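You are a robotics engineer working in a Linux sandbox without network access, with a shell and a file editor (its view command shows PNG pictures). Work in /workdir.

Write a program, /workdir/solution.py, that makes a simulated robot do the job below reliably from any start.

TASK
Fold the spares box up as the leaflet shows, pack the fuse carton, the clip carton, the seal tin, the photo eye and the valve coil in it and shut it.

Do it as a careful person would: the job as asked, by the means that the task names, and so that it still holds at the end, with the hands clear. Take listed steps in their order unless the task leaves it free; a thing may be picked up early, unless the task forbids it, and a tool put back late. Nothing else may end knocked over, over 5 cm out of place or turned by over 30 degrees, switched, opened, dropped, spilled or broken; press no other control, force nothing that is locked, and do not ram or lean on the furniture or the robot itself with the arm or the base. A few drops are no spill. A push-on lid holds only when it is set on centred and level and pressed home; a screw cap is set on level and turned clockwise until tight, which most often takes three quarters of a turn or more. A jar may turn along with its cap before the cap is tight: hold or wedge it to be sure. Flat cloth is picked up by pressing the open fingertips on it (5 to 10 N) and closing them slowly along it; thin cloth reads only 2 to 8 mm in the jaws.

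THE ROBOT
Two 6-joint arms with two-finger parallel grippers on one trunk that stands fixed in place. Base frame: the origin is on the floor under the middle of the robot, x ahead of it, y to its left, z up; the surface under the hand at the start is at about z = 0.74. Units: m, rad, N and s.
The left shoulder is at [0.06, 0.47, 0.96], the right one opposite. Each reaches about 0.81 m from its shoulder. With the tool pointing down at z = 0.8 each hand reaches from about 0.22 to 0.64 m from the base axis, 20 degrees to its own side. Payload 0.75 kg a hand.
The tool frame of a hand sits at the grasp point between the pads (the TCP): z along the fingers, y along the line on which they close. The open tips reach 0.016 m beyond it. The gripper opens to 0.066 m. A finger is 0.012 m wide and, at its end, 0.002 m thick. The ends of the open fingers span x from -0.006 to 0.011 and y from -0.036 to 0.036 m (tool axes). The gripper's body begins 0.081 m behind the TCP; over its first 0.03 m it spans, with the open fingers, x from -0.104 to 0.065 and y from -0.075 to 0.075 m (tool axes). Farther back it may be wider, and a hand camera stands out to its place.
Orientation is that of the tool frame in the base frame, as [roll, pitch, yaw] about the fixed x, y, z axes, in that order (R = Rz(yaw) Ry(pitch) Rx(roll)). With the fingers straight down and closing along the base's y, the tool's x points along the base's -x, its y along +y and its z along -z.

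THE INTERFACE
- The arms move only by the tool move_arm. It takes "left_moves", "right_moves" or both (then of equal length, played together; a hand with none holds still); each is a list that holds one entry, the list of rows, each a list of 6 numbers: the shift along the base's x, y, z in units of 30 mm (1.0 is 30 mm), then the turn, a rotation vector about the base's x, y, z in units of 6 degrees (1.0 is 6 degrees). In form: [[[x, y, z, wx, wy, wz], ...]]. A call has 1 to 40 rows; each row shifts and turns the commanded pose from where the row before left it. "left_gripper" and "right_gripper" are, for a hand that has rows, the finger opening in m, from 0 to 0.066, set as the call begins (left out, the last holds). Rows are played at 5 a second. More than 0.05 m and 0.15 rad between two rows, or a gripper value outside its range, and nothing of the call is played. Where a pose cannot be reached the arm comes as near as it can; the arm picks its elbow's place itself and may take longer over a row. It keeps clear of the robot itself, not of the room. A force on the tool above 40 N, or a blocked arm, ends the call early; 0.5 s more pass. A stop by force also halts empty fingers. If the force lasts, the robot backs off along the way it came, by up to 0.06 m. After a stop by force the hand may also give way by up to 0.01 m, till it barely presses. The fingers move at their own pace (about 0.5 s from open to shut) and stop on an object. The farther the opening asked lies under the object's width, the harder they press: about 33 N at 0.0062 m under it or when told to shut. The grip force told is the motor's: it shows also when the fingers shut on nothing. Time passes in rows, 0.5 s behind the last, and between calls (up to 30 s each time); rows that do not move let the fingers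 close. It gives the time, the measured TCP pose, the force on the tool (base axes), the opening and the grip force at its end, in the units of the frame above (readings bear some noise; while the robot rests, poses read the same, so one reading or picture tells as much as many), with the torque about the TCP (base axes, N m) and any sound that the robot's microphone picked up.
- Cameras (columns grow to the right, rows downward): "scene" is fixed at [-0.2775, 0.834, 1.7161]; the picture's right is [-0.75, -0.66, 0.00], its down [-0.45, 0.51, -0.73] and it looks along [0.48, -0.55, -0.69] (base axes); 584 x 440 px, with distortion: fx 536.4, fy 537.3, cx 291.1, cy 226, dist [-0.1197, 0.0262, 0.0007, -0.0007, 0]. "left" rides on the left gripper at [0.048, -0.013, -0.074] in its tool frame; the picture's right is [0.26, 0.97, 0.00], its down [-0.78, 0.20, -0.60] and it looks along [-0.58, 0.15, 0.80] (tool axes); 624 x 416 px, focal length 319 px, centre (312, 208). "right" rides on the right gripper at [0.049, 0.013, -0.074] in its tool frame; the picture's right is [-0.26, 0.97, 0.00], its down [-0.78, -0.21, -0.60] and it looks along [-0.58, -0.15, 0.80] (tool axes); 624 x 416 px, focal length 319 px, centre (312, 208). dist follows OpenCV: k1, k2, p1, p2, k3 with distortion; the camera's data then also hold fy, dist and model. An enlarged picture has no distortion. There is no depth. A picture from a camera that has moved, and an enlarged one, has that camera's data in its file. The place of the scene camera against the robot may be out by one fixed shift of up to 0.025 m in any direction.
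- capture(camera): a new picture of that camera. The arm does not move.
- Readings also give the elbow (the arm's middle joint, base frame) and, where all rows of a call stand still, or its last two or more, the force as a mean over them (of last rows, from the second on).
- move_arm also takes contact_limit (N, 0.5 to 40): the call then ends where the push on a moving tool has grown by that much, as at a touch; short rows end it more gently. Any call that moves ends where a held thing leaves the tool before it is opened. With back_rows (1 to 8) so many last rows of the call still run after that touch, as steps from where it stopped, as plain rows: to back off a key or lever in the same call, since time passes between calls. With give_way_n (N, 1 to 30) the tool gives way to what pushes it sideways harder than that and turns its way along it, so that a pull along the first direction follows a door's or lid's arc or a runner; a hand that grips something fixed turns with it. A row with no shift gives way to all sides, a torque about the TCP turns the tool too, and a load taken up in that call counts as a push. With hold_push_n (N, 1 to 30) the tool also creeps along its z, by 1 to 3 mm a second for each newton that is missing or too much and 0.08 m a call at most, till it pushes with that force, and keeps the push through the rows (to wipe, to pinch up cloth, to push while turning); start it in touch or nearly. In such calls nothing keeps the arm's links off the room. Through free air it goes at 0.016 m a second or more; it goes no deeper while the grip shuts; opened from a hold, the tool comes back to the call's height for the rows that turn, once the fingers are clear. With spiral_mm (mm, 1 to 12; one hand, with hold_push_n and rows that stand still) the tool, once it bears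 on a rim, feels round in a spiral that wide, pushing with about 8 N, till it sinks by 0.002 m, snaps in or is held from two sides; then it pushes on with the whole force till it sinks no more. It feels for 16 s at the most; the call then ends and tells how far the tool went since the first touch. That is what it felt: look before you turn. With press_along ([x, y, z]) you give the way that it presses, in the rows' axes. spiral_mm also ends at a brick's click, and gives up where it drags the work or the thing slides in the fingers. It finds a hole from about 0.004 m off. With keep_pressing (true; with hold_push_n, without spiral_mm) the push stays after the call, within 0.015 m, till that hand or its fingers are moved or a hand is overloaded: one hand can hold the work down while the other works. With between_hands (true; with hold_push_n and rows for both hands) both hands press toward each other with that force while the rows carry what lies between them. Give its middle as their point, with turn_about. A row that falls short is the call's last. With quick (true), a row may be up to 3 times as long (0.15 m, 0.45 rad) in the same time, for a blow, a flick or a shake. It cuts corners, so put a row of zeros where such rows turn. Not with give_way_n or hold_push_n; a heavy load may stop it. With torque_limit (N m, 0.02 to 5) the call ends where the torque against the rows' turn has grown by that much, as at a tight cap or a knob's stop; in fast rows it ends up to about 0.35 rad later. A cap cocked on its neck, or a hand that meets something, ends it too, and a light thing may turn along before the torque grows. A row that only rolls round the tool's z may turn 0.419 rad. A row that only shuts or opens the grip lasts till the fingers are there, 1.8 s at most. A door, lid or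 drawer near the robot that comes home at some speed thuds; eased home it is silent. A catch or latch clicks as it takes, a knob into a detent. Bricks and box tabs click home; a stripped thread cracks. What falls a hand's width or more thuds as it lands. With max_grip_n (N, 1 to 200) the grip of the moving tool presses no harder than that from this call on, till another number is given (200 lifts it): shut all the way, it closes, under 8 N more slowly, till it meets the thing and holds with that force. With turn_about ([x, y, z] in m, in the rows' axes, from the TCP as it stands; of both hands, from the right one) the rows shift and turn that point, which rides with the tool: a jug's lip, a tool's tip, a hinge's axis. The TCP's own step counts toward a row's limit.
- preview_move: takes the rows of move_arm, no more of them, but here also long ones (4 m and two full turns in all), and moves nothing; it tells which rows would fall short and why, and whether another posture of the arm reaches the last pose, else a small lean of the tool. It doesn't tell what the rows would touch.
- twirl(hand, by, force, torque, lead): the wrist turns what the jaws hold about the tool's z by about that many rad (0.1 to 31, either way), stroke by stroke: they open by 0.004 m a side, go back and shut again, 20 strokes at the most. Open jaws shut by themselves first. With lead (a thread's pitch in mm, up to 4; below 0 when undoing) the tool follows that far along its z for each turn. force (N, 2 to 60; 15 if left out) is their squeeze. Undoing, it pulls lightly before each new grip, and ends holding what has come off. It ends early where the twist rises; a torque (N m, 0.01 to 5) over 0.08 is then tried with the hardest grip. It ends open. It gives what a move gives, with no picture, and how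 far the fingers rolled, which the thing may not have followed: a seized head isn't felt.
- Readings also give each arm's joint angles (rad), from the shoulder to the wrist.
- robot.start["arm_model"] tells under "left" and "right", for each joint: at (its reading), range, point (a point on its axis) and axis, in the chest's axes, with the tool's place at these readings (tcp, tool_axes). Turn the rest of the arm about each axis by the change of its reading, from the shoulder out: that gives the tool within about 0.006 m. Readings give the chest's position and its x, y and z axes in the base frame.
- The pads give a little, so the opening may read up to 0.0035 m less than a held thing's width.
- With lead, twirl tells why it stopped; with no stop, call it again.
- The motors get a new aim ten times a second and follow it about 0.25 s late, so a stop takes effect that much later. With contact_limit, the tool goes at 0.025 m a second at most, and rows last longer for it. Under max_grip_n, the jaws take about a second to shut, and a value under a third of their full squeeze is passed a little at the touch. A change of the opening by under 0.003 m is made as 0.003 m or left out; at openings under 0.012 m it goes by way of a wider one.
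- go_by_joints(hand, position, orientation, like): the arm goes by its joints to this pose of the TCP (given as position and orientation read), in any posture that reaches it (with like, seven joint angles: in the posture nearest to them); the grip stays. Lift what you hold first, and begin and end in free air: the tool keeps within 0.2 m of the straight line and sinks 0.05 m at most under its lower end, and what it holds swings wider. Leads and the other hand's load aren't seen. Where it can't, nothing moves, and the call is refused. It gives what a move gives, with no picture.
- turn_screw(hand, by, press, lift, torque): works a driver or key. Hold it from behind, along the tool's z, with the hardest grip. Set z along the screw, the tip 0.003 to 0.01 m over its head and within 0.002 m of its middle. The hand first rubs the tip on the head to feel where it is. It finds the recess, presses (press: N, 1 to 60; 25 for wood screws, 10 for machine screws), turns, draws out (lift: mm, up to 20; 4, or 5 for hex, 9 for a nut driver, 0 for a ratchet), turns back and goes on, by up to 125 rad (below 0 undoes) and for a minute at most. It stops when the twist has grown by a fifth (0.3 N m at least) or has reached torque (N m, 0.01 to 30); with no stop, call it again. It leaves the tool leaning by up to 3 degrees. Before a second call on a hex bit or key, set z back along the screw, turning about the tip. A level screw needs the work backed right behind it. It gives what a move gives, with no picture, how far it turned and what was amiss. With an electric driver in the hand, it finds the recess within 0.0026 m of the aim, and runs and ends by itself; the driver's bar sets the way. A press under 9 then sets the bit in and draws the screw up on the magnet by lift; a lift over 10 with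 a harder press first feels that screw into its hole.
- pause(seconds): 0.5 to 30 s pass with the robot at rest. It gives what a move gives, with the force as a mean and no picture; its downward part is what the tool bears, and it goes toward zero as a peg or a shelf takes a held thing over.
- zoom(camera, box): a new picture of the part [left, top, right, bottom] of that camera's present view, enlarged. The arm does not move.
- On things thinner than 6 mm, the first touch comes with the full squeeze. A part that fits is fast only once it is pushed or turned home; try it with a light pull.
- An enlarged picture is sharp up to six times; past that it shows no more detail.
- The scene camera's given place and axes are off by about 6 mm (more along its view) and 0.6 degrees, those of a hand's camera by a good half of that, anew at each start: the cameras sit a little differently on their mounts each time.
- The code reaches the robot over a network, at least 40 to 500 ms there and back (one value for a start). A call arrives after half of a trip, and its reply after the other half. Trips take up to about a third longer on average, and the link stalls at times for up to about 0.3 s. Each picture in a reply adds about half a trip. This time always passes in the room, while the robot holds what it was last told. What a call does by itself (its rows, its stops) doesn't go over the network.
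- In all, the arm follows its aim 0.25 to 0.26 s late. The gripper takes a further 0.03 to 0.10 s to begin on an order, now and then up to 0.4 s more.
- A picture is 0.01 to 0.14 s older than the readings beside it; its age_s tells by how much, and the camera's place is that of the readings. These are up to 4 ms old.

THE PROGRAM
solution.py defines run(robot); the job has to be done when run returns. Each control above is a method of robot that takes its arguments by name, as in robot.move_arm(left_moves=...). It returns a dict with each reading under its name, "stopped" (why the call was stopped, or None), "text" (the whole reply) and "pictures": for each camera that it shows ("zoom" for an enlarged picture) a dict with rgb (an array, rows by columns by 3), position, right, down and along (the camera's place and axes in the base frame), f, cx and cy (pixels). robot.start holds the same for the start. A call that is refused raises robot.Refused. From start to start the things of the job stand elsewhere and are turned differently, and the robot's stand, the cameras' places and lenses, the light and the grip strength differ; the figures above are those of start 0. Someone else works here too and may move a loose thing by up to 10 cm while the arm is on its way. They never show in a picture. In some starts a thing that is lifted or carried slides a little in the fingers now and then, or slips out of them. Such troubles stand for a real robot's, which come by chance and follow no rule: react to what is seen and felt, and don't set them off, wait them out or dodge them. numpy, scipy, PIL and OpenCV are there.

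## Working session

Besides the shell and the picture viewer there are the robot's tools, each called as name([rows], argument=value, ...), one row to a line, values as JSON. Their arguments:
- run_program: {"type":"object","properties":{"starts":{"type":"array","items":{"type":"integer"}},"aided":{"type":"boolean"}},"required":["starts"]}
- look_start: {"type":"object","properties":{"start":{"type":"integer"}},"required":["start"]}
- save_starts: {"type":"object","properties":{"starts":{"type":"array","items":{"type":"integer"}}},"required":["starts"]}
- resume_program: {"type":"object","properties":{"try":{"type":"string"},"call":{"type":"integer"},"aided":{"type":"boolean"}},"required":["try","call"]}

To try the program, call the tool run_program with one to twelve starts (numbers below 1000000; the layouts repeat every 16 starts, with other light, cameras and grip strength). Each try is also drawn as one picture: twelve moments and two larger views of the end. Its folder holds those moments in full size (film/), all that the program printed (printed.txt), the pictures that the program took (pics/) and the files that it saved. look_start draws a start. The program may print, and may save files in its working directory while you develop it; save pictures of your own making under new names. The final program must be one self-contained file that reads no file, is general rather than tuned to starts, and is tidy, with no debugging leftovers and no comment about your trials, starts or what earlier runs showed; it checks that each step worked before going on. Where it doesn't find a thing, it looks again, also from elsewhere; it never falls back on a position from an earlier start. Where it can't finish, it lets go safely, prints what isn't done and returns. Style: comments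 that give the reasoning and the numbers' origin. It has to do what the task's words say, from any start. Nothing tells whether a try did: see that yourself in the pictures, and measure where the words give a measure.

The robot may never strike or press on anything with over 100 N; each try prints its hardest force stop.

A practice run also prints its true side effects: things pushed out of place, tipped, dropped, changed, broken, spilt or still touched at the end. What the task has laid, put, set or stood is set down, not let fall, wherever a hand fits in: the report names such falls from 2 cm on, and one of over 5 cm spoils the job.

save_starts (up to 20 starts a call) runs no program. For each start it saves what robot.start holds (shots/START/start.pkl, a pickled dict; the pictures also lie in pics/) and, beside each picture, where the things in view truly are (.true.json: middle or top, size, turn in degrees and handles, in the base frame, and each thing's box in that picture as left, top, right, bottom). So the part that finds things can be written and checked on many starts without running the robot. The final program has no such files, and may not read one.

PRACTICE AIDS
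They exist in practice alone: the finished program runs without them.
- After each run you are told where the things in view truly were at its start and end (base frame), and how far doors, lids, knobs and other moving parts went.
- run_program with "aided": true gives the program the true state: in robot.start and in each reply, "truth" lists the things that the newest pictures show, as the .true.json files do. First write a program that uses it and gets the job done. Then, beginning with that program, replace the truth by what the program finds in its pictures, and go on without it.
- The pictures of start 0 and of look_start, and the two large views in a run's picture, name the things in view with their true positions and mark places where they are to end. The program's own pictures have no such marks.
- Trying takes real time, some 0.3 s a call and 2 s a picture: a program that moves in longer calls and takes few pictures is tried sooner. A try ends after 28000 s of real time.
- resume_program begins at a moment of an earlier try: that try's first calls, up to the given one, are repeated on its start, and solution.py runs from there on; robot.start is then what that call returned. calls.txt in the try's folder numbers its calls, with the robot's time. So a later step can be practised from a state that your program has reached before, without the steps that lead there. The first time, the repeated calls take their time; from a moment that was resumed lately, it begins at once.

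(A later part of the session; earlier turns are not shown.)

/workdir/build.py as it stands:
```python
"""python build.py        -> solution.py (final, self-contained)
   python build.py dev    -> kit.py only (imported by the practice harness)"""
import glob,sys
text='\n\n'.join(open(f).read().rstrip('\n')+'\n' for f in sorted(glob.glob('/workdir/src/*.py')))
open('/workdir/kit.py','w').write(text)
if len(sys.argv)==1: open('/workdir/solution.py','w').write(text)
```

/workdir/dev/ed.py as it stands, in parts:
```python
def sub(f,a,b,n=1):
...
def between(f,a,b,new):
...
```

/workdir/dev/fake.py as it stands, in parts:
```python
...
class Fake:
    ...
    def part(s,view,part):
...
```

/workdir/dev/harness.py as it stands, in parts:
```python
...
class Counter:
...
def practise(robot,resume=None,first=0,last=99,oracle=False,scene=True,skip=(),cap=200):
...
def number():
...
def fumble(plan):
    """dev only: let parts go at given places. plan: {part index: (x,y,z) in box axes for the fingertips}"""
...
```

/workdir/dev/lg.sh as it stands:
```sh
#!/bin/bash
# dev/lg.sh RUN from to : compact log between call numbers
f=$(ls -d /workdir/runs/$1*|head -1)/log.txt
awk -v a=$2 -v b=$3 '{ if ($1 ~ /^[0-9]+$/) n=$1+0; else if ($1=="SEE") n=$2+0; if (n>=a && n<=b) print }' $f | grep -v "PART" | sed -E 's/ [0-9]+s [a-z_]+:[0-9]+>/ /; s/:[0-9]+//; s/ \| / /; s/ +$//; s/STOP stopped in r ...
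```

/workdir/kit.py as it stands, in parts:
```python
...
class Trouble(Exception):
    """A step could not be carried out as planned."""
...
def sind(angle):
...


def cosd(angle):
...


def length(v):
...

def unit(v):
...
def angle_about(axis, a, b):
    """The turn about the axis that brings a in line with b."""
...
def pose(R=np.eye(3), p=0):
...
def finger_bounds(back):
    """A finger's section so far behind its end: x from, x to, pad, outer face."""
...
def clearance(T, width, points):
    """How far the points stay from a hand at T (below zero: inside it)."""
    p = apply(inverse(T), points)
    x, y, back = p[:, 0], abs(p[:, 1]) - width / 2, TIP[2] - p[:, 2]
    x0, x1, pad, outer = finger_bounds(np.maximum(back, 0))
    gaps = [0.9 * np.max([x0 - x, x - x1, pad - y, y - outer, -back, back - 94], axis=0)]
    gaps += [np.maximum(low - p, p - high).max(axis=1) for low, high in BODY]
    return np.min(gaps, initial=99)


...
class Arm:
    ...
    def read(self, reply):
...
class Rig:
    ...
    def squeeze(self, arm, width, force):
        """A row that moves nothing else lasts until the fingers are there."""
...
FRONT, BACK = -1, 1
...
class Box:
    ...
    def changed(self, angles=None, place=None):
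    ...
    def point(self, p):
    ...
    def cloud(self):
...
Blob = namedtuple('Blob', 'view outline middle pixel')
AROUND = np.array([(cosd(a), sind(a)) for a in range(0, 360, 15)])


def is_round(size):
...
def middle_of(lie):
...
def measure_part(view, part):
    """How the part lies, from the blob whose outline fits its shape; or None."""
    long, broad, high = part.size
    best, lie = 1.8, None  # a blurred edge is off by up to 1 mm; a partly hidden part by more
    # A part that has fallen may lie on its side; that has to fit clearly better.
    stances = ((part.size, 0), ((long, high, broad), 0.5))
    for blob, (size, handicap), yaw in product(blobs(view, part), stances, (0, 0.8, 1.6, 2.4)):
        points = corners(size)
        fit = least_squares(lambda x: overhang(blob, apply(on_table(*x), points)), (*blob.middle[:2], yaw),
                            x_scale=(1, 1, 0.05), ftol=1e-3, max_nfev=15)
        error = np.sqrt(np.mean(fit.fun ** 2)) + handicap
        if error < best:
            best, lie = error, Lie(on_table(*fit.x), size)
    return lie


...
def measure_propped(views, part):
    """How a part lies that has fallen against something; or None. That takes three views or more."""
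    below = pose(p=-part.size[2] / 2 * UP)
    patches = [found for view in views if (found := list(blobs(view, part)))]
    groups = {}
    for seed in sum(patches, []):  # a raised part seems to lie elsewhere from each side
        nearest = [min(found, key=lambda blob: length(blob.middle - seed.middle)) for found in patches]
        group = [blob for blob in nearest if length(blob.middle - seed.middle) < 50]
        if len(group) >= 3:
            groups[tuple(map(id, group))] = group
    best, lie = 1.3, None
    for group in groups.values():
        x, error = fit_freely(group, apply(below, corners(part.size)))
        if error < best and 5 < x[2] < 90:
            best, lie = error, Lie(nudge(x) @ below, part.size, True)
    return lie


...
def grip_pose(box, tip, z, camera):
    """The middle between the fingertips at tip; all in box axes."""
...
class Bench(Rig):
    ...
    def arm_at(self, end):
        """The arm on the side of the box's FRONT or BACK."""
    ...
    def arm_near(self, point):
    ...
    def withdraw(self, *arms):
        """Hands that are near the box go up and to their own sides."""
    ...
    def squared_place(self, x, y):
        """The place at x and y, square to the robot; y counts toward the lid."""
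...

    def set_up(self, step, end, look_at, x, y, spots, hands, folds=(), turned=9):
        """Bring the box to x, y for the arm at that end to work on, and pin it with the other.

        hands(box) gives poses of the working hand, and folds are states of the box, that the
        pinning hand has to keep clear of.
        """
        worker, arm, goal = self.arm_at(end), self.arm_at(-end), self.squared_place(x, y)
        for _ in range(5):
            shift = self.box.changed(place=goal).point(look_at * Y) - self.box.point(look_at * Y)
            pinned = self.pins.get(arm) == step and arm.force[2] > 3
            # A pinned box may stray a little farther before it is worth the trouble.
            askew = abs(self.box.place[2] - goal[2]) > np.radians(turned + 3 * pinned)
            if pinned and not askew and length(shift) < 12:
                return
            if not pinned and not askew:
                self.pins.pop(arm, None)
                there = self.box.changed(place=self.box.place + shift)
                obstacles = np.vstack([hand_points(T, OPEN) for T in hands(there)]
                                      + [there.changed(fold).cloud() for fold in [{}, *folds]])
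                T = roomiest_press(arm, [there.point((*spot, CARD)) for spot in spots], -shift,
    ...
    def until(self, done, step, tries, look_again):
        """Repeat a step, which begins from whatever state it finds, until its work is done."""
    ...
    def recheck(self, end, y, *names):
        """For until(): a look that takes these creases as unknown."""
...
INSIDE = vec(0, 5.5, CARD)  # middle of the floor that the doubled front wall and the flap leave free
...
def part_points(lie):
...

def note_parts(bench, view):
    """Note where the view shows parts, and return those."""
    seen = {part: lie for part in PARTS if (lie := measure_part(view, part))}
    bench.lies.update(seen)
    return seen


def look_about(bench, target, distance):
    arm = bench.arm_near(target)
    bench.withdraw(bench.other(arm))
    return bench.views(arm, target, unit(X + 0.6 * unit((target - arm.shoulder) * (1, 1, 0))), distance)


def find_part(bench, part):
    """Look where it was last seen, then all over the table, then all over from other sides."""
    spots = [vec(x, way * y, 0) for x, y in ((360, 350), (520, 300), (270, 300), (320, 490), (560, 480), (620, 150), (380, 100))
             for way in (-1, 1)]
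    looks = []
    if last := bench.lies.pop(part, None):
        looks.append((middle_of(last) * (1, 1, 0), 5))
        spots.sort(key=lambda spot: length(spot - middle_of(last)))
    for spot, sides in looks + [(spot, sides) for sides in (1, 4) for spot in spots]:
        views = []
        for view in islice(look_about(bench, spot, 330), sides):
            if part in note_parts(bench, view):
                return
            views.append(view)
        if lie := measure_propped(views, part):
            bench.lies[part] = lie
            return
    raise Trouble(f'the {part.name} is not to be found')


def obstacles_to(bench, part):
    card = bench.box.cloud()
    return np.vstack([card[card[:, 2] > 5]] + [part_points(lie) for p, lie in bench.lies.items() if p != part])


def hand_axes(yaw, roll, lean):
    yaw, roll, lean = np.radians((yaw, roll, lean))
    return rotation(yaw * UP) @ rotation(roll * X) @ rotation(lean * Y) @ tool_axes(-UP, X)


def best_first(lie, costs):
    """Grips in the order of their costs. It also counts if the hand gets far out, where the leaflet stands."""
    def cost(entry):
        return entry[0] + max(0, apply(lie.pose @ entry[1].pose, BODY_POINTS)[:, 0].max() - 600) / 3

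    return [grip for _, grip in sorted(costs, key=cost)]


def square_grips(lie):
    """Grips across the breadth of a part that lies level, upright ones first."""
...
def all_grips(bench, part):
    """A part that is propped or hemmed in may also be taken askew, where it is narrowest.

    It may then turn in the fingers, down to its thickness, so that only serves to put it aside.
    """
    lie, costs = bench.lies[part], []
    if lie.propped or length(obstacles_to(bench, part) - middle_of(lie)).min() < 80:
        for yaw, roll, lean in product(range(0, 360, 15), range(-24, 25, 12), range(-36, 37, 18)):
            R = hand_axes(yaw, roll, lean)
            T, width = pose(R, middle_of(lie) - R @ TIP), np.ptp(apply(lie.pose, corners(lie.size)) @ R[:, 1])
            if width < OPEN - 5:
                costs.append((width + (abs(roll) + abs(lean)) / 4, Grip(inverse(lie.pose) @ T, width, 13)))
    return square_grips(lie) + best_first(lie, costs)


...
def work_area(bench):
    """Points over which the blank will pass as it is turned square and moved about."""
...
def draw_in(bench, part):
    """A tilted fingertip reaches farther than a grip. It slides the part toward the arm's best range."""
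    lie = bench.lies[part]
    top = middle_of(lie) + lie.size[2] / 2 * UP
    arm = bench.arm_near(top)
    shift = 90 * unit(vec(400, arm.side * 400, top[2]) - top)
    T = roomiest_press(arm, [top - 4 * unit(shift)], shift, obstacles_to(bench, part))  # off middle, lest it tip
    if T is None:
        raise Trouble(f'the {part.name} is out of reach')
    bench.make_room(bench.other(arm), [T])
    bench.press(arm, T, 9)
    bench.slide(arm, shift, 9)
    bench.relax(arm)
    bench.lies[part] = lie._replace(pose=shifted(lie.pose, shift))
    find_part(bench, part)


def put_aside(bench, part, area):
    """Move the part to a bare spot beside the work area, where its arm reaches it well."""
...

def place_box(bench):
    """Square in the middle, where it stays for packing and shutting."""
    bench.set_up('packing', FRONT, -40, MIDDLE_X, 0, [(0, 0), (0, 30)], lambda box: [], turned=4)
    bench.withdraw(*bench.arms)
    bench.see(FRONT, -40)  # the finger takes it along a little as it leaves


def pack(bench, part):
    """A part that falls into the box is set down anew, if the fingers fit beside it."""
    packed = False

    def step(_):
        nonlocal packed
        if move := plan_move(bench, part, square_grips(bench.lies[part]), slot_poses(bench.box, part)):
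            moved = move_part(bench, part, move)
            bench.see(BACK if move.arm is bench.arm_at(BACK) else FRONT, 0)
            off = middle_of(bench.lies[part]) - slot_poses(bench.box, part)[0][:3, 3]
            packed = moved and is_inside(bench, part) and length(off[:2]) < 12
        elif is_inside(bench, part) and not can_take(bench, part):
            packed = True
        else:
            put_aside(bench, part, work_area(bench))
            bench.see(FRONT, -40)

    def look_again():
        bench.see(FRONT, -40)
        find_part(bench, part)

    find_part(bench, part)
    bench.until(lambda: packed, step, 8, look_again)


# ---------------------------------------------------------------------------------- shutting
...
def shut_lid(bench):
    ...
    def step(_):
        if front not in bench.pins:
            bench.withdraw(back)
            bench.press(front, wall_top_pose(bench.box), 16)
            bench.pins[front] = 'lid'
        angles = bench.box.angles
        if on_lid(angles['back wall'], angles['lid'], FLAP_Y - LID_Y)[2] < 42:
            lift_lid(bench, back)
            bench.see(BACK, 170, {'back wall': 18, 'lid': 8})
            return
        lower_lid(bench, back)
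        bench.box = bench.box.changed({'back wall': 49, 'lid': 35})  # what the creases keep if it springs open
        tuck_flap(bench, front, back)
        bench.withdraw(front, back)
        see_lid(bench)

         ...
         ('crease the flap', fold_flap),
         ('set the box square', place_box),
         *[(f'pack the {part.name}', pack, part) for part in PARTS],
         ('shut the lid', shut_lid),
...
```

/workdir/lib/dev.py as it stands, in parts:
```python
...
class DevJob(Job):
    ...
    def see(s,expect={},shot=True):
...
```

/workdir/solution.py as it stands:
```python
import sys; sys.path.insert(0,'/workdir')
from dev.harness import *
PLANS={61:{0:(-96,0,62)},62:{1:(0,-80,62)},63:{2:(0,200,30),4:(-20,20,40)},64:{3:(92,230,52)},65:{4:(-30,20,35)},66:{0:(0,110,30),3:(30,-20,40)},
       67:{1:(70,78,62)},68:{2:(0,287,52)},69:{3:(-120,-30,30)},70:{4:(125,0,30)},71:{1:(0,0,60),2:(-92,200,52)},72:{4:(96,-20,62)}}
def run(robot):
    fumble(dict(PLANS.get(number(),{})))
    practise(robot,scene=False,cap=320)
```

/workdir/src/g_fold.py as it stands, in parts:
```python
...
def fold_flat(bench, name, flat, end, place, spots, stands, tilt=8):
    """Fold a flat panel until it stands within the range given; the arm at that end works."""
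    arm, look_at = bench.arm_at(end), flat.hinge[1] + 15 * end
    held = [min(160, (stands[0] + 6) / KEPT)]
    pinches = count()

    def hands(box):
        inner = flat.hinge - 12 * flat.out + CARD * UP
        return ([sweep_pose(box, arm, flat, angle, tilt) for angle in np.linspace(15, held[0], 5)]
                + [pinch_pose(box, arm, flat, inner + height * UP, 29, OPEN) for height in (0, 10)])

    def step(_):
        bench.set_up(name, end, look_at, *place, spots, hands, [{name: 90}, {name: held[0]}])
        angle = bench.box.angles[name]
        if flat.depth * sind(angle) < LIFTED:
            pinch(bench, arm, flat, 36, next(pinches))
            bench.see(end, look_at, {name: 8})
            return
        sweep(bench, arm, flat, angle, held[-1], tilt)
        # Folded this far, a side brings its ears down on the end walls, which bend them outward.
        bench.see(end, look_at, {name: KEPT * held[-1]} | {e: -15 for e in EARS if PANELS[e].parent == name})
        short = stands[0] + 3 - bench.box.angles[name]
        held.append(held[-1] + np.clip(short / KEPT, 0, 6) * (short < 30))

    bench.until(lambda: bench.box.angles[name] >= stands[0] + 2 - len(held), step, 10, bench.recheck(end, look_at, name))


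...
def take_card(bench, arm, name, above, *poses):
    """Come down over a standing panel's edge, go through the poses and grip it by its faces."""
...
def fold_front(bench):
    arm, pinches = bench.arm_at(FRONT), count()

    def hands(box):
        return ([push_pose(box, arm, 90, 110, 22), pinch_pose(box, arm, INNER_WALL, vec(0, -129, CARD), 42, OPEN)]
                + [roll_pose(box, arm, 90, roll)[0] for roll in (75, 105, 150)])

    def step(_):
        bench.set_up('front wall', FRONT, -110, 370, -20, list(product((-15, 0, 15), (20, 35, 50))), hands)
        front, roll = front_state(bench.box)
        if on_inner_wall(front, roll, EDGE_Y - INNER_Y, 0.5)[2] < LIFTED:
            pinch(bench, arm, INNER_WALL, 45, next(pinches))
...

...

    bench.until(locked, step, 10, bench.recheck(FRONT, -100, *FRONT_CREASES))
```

```bash
cd /workdir && dev/lg.sh 084_start62 186 232 120 | head -50; dev/lg.sh 084_start62 278 296 120; python - <<'E'
import glob,re,collections
c=collections.defaultdict(list)
for f in sorted(glob.glob('/workdir/runs/07[5678]_*/log.txt')+glob.glob('/workdir/runs/084*/log.txt')):
    t=open(f).read().split('===== ')[1:]
    for s in t:
        k=int(s.split()[0]); 
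        n=len(re.findall(r'pinch:\d+>squeeze|pinch:\d+ \|.*\n.*pinch',s)); n=len(re.findall(r'>pinch:\d+ pause',s))
        if k in(2,3,8,9,10,11):
            tr=[m.start() for m in re.finditer(r'pinch:\d+>travel',s)]
            lines=s.split('\n'); cnt=0; prev=False
            for l in lines:
                if 'SEE' in l: prev=False
                elif re.search(r'pinch:\d+>travel',l) and not prev: cnt+=1; prev=True
            c[k].append(cnt)
for k,v in c.items(): print(k,sorted(collections.Counter(v).items()))
E
```

```text
186 travel r [88,-54,13,154,-54,11] e2.5 w66/0 F[-7,-6,2]
187 pinch r [88,-57,11,153,-58,8] e2.8 w66/0 F[-8,-7,2]
188 pinch r [91,-54,13,156,-54,10] e2.1 w66/0 F[-6,-6,2]
189 pinch r [89,-56,8,154,-56,5] e3.5 w66/0 F[6,4,-2]
190 pinch r [92,-53,4,157,-53,1] e3.0 w66/0 F[2,1,7] B=(359,-37,741,6,0)
191 pinch r [82,-53,3,148,-53,0] e2.3 w66/1 F[3,0,2] B=(358,-38,741,6,0)
192 pinch r [80,-54,3,146,-53,1] e2.9 w66/0 F[10,6,14] B=(357,-38,741,5,0)
193 pinch r [86,-55,3,142,-55,0] e1.1 w55/8 F[9,5,14] B=(354,-39,741,4,0)
194 pinch r [86,-53,3,141,-53,4] e2.8 w55/12 F[3,-1,16] fs=3
195 pinch r [86,-50,2,131,-51,6] e7.7 w46/0 F[2,1,24] fs=0
196 pinch r [86,-51,2,131,-51,10] e7.5 w45/0 F[7,5,22]
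197 pinch r [86,-50,3,130,-51,13] e7.6 w45/0 F[6,3,24]
198 pinch pause
199 pinch r [86,-50,3,128,-51,17] e7.8 w44/0 F[7,5,20]
200 pinch r [86,-50,4,127,-50,20] e8.4 w44/0 F[8,6,20]
201 pinch pause
202 pinch r [86,-50,3,125,-51,23] e8.0 w44/0 F[7,6,20]
203 pinch r [86,-50,4,124,-51,26] e7.8 w44/0 F[7,5,21]
204 pinch pause
205 pinch r [86,-52,4,126,-52,27] e7.4 w46/0 F[1,1,-3] B=(354,-40,741,4,0)
206 pinch r [90,-57,20,156,-57,20] e3.8 w66/0 F[-8,-7,2] B=(353,-40,741,4,0)
207 travel r [-40,-149,226,25,-157,219] e2.2 w66/0 F[-4,-4,-1]
  SEE 209 ok [350.8 -34.8   4.5] err [1.6 0.3 0. ] far side 0(0)
210 travel r [89,-47,12,155,-47,9] e7.9 w66/0 F[-7,-6,2]
211 pinch r [91,-58,7,157,-58,3] e5.6 w66/0 F[9,7,-4]
212 pinch r [89,-53,12,155,-53,8] e2.2 w66/0 F[10,9,-4]
213 pinch r [91,-55,12,157,-56,8] e2.1 w66/0 F[8,7,-3]
214 pinch r [88,-54,4,153,-54,0] e1.7 w65/0 F[5,3,11]
215 pinch r [80,-57,5,146,-56,1] e2.9 w66/0 F[13,7,1] B=(352,-40,741,3,0)
216 pinch r [80,-58,4,146,-57,0] e3.6 w66/0 F[11,6,13] B=(351,-40,741,3,0)
217 pinch r [89,-62,2,138,-62,0] e7.6 w49/7 F[10,5,16] B=(346,-42,741,1,0)
218 pinch r [90,-59,2,138,-60,3] e4.6 w48/5 F[12,6,21] fs=1
219 pinch r [89,-59,3,137,-59,8] e4.1 w48/5 F[12,8,20] fs=6
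220 pinch r [90,-59,3,133,-59,11] e5.1 w44/0 F[9,5,21] fs=0
221 pinch r [90,-59,3,132,-59,15] e5.1 w44/0 F[9,5,22]
222 pinch pause
223 pinch r [90,-59,3,130,-59,18] e5.6 w43/0 F[10,5,21]
224 pinch r [90,-59,4,129,-59,21] e5.5 w43/0 F[10,7,20]
225 pinch pause
226 pinch r [89,-58,3,126,-58,24] e5.7 w43/0 F[8,5,20]
227 pinch r [89,-59,4,125,-59,27] e5.6 w42/0 F[8,5,21]
228 pinch pause
229 pinch r [85,-59,4,123,-58,30] e8.2 w46/0 F[1,2,-3]
230 pinch r [91,-57,22,157,-57,22] e4.6 w66/0 F[-6,-6,1]
231 travel r [-40,-152,225,26,-157,218] e3.6 w66/0 F[-5,-5,-2]
278 travel r [88,-53,10,154,-52,8] e3.3 w66/0 F[-7,-7,3]
279 pinch r [90,-57,11,156,-57,8] e2.3 w66/0 F[-6,-6,1]
280 pinch r [90,-55,12,156,-56,9] e1.1 w66/0 F[-5,-5,1]
281 pinch r [87,-55,10,153,-54,7] e2.8 w66/0 F[-5,-4,1]
282 pinch r [90,-56,3,156,-57,0] e2.0 w66/0 F[-2,0,9]
283 pinch r [82,-51,3,148,-50,0] e4.5 w66/0 F[14,8,1] B=(359,-44,741,-3,0)
284 pinch r [80,-53,3,146,-53,0] e3.3 w66/0 F[14,9,13] B=(358,-44,741,-3,0)
285 pinch r [79,-54,2,144,-54,-1] e3.6 w65/9 F[9,5,14] B=(357,-44,741,-4,0)
286 pinch r [79,-53,3,144,-54,4] e3.6 w65/10 F[9,6,20] fs=8
287 pinch r [80,-53,2,144,-54,7] e3.3 w65/11 F[9,6,20] fs=12
288 pinch r [80,-53,3,143,-54,12] e3.5 w64/14 F[8,4,20] fs=17
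289 pinch r [80,-53,3,143,-54,16] e2.8 w64/12 F[9,5,22] fs=22
290 pinch pause
291 pinch r [80,-53,3,141,-53,19] e3.6 w64/14 F[6,4,21] fs=26
292 pinch r [80,-53,4,139,-53,24] e3.5 w63/12 F[8,6,22] fs=30
293 pinch pause
294 pinch r [89,-57,3,135,-57,23] e3.3 w51/11 F[13,8,16] fs=29 B=(354,-45,741,-5,0)
295 pinch r [86,-58,5,129,-58,23] e6.9 w46/0 F[1,0,-4] fs=13 B=(353,-45,741,-6,0)
296 pinch r [85,-55,19,151,-55,20] e2.8 w66/0 F[-7,-7,2]
2 [(1, 33), (2, 6), (3, 2), (5, 1)]
3 [(1, 40), (2, 2)]
8 [(1, 42)]
9 [(1, 40), (3, 1)]
10 [(1, 37), (2, 4)]
11 [(1, 41)]
```

```bash
cd /workdir && cp -r src dev/src_084 && cat dev/ed.py && python - <<'E'
import sys; sys.path.insert(0,'/workdir')
from dev.ed import *
sub('b','''    """How far the points stay from a hand at T (below zero: inside it)."""''','''    """How far the points stay from a hand at T (below zero: inside it, or between its fingers)."""''')
sub('b','''    x0, x1, pad, outer = finger_bounds(np.maximum(back, 0))
    gaps = [0.9 * np.max([x0 - x, x - x1, pad - y, y - outer, -back, back - 94], axis=0)]''','''    x0, x1, _, outer = finger_bounds(np.maximum(back, 0))
    gaps = [0.9 * np.max([x0 - x, x - x1, y - outer, -back, back - 94], axis=0)]''')
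sub('e','''    best, lie = 1.3, None
''','''    best, lie = FITS, None
''')
sub('e','''    best, lie = 1.8, None  # a blurred edge is off by up to 1 mm; a partly hidden part by more
''','''    best, lie = FITS, None
''')
sub('e','''AROUND = np.array([(cosd(a), sind(a)) for a in range(0, 360, 15)])
''','''AROUND = np.array([(cosd(a), sind(a)) for a in range(0, 360, 15)])
FITS = 1.8  # an outline's greatest misfit: a blurred edge is off by up to 1 mm, a partly hidden one by more
''')
between('h','def note_parts','def look_about','''def obstacles_to(bench, part):
    card = bench.box.cloud()
    return np.vstack([card[card[:, 2] > 5]] + [part_points(lie) for p, lie in bench.lies.items() if p != part])


def room_around(bench, part):
    """From the part's middle to the nearest other thing."""
    return length(obstacles_to(bench, part) - middle_of(bench.lies[part])).min()


def note_parts(bench, view):
    """Note where the view shows parts, and return those. One view would misjudge a propped part."""
    seen = {part: lie for part in PARTS
            if not (part in bench.lies and bench.lies[part].propped) and (lie := measure_part(view, part))}
    bench.lies.update(seen)
    return seen


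''')
between('h','def find_part','def hand_axes','''def look_for(bench, part, spot, sides):
    """Look at the spot from so many sides, and from all if the part shows near something that it may lean on."""
    views = []
    for view in look_about(bench, spot, 330):
        views.append(view)
        if part in note_parts(bench, view) and room_around(bench, part) > part.size[0] / 2 + 12:
            return True
        if len(views) >= sides and part not in bench.lies:
            break
    level, propped = bench.lies.get(part), measure_propped(views, part)
    if propped and not (level and length(middle_of(propped) - middle_of(level)) < 8):
        bench.lies[part] = propped
    return part in bench.lies


def find_part(bench, part):
    """Look where it was last seen, then all over the table, then all over from other sides."""
    spots = [vec(x, way * y, 0) for x, y in ((360, 350), (520, 300), (270, 300), (320, 490), (560, 480), (620, 150), (380, 100))
             for way in (-1, 1)]
    looks = []
    if last := bench.lies.pop(part, None):
        looks.append((middle_of(last) * (1, 1, 0), 5))
        spots.sort(key=lambda spot: length(spot - middle_of(last)))
    looks += [(spot, sides) for sides in (1, 4) for spot in spots]
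    if not any(look_for(bench, part, *look) for look in looks):
        raise Trouble(f'the {part.name} is not to be found')


''')
sub('h','''    if lie.propped or length(obstacles_to(bench, part) - middle_of(lie)).min() < 80:
        for yaw, roll, lean in product(range(0, 360, 15), range(-24, 25, 12), range(-36, 37, 18)):
            R = hand_axes(yaw, roll, lean)
''','''    if lie.propped or room_around(bench, part) < 80:
        along = np.degrees(angle_about(UP, X, lie.pose[:3, 0]))
        for yaw, roll, lean in product(range(0, 360, 15), range(-24, 25, 12), range(-36, 37, 18)):
            R = hand_axes(along + yaw, roll, lean)
''')
sub('h','''    """A tilted fingertip reaches farther than a grip. It slides the part toward the arm's best range."""
    lie = bench.lies[part]
    top = middle_of(lie) + lie.size[2] / 2 * UP
    arm = bench.arm_near(top)
    shift = 90 * unit(vec(400, arm.side * 400, top[2]) - top)
''','''    """A fingertip gets where a grip does not. It slides the part off a wall, or into the arm's best range."""
    lie = bench.lies[part]
    top = middle_of(lie) + lie.size[2] / 2 * UP
    arm, inward = bench.arm_near(top), (bench.box.point(INSIDE) - top) * (1, 1, 0)
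    shift = 20 * unit(inward) if length(inward) < 105 else 90 * unit(vec(400, arm.side * 400, top[2]) - top)
''')
between('h','def place_box','def pack','''def place_box(bench):
    """Square in the middle, for packing and shutting. Its doubled front wall is the handle."""
    arm, goal = bench.arm_at(FRONT), bench.squared_place(MIDDLE_X, 0)

    def on_wall(height):
        return grip_pose(bench.box, (0, -78, height), -UP, -X)

    def step(_):
        bench.withdraw(*bench.arms)
        take_card(bench, arm, 'front wall', on_wall(75), on_wall(34))  # the tips stay above the parts
        bench.box = bench.box.changed(place=goal)
        bench.go(arm, on_wall(34), 8, within=3)
        bench.squeeze(arm, 30, 200)
        bench.see(FRONT, -40)

    bench.until(lambda: (abs(bench.box.place - goal) < (18, 18, 0.08)).all(), step, 4, bench.recheck(FRONT, -40))


''')
sub('h','''    def look_again():
        bench.see(FRONT, -40)
        find_part(bench, part)

    find_part(bench, part)
''','''    def look_again():
        bench.see(FRONT, -40)
        place_box(bench)
        find_part(bench, part)

    place_box(bench)
    find_part(bench, part)
''')
sub('i','''        if front not in bench.pins:
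            bench.withdraw(back)
''','''        if front not in bench.pins:
            place_box(bench)
            bench.withdraw(back)
''')
sub('f','folds=(), turned=9):','folds=()):')
sub('f','np.radians(turned + 3 * pinned)','np.radians(12 if pinned else 9)')
sub('g','>= stands[0] + 2 - len(held), step, 10,','>= stands[0] + 2 - len(held), step, 16,')
sub('g','bench.until(locked, step, 10,','bench.until(locked, step, 14,')
E
grep -n "def take_card" -A10 src/g_fold.py; grep -n "turned" src/*.py | head
```

```text
def sub(f,a,b,n=1):
    f='/workdir/src/'+[x for x in __import__('os').listdir('/workdir/src') if x.startswith(f)][0]
    s=open(f).read(); assert s.count(a)==n,(f,a,s.count(a)); open(f,'w').write(s.replace(a,b))
def between(f,a,b,new):
    f='/workdir/src/'+[x for x in __import__('os').listdir('/workdir/src') if x.startswith(f)][0]
    s=open(f).read(); i=s.index(a); j=s.index(b,i) if b else len(s); open(f,'w').write(s[:i]+new+s[j:])
147:def take_card(bench, arm, name, above, *poses):
148-    """Come down over a standing panel's edge, go through the poses and grip it by its faces."""
149-    bench.travel(arm, above, 40)
150-    bench.settle(arm, 4)
151-    for T in poses:
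152-        bench.go(arm, T, within=2)
153-    bench.squeeze(arm, 0, 15)
154-    if arm.width < 0.7:  # the pads give, so the card reads 2 mm
155-        raise Trouble(f'the {name} was not between the fingers')
156-
157-
src/a_geometry.py:124:    """A direction in the y-z plane, turned from y toward z."""
src/e_sight.py:395:    # Roughly where it is, then which ways it may be turned, then the likeliest of those exactly.
src/g_fold.py:169:    """An ear is gripped and turned by the wrist, as a mere push would bend its side instead."""
src/h_pack.py:109:    """A propped part is put down turned toward flat, by up to 40 degrees, so that it settles flat."""
src/h_pack.py:225:    """Points over which the blank will pass as it is turned square and moved about."""
```

```bash
cd /workdir && python - <<'E'
import sys; sys.path.insert(0,'/workdir')
from dev.ed import *
sub('h','''        bench.withdraw(*bench.arms)
        take_card(bench, arm, 'front wall',''','''        bench.withdraw(*bench.arms)
        middle = bench.box.point(INSIDE)  # what lies in it goes along, and has to be seen anew
        bench.lies = {part: lie for part, lie in bench.lies.items() if length(middle_of(lie) - middle) > 120}
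        take_card(bench, arm, 'front wall',''')
sub('h','''            put_aside(bench, part, work_area(bench))
            bench.see(FRONT, -40)
''','''            put_aside(bench, part, work_area(bench))
            look_again()
''')
sub('j',"""         ('set the box square', place_box),
""","""         ('set the box square', place_box),
""")
E
python build.py dev && cat dev/fakeall.sh && dev/fakeall.sh 2>&1 | tail -18
```

```text
#!/bin/bash
cd /workdir; seq 0 15 | xargs -P2 -I{} sh -c 'python dev/fake.py {} > /tmp/f{}.txt 2>&1'
for n in $(seq 0 15); do echo "$n $(grep -E "FAILED|CRASH|TROUBLE|table|platform|Error" /tmp/f$n.txt | cut -c1-120) leaflet $(grep leaflet /tmp/f$n.txt | awk '{print $NF}' | sort -n | tail -1) $(grep real /tmp/f$n.txt | sed -E 's/real.*calls//; s/ 2:.* 12:/ 12:/')"; done
0  leaflet 569.6  0:60 1:60 12:11 13:21 14:23 15:23 16:21 17:24 18:39 19:7 total 650
1  leaflet 585.7  0:61 1:97 12:11 13:21 14:23 15:23 16:21 17:23 18:39 19:7 total 676
2  leaflet 567.7  0:61 1:92 12:11 13:21 14:23 15:23 16:21 17:23 18:39 19:7 total 672
3  leaflet 569.5  0:61 1:90 12:11 13:21 14:24 15:23 16:21 17:24 18:39 19:7 total 672
4  leaflet 605.7  0:60 1:109 12:11 13:22 14:23 15:23 16:21 17:23 18:38 19:7 total 698
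5 CRASH 1 clear the work area py", line 1825, in look_for
ValueError: zero-size array to reduction operation minimum which has no identity leaflet   0:61 total 64
6  leaflet 576.7  0:62 1:77 12:11 13:21 14:23 15:23 16:21 17:23 18:39 19:7 total 659
7  leaflet 681.2  0:61 1:65 12:11 13:45 14:23 15:23 16:21 17:23 18:39 19:7 total 678
8  leaflet   0:61 1:63 12:11 13:21 14:24 15:23 16:21 17:23 18:39 19:7 total 654
9  leaflet   0:61 1:76 12:11 13:21 14:23 15:23 16:21 17:23 18:39 19:7 total 654
10 CRASH 1 clear the work area py", line 1825, in look_for
ValueError: zero-size array to reduction operation minimum which has no identity leaflet   0:61 total 64
11  leaflet   0:61 1:45 12:11 13:21 14:23 15:23 16:21 17:23 18:39 19:7 total 623
12  leaflet   0:61 1:82 12:11 13:21 14:23 15:23 16:21 17:23 18:39 19:7 total 670
13  leaflet 595.2  0:60 1:57 12:11 13:21 14:23 15:23 16:21 17:23 18:39 19:7 total 637
14  leaflet   0:60 1:51 12:11 13:21 14:24 15:23 16:21 17:23 18:39 19:7 total 640
15  leaflet 574.2  0:61 1:66 12:11 13:21 14:23 15:23 16:21 17:23 18:39 19:7 total 644
```

```bash
cd /workdir && python - <<'E'
import sys; sys.path.insert(0,'/workdir')
from dev.ed import *
sub('h','middle_of(bench.lies[part])).min()','middle_of(bench.lies[part])).min(initial=np.inf)')
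E
python build.py dev && for n in 5 10; do python dev/fake.py $n | tail -1 | cut -c1-200; done; cat > solution.py <<'F'
import sys; sys.path.insert(0,'/workdir')
from dev.harness import *
PLANS={73:{1:(70,78,62)},74:{2:(0,287,52)},75:{2:(-92,200,52)},76:{3:(0,40,50)},77:{1:(72,50,30),4:(0,250,40)},78:{0:(-70,-45,30),3:(70,-50,30)},
       79:{2:(65,-45,35),4:(0,-60,60)},80:{1:(0,275,60)}}
def run(robot):
    fumble(dict(PLANS.get(number(),{})))
    practise(robot,scene=False,cap=340)
F
```

```text
sim 1201 s, cpu 17.7 s
sim 1261 s, cpu 19.0 s
```

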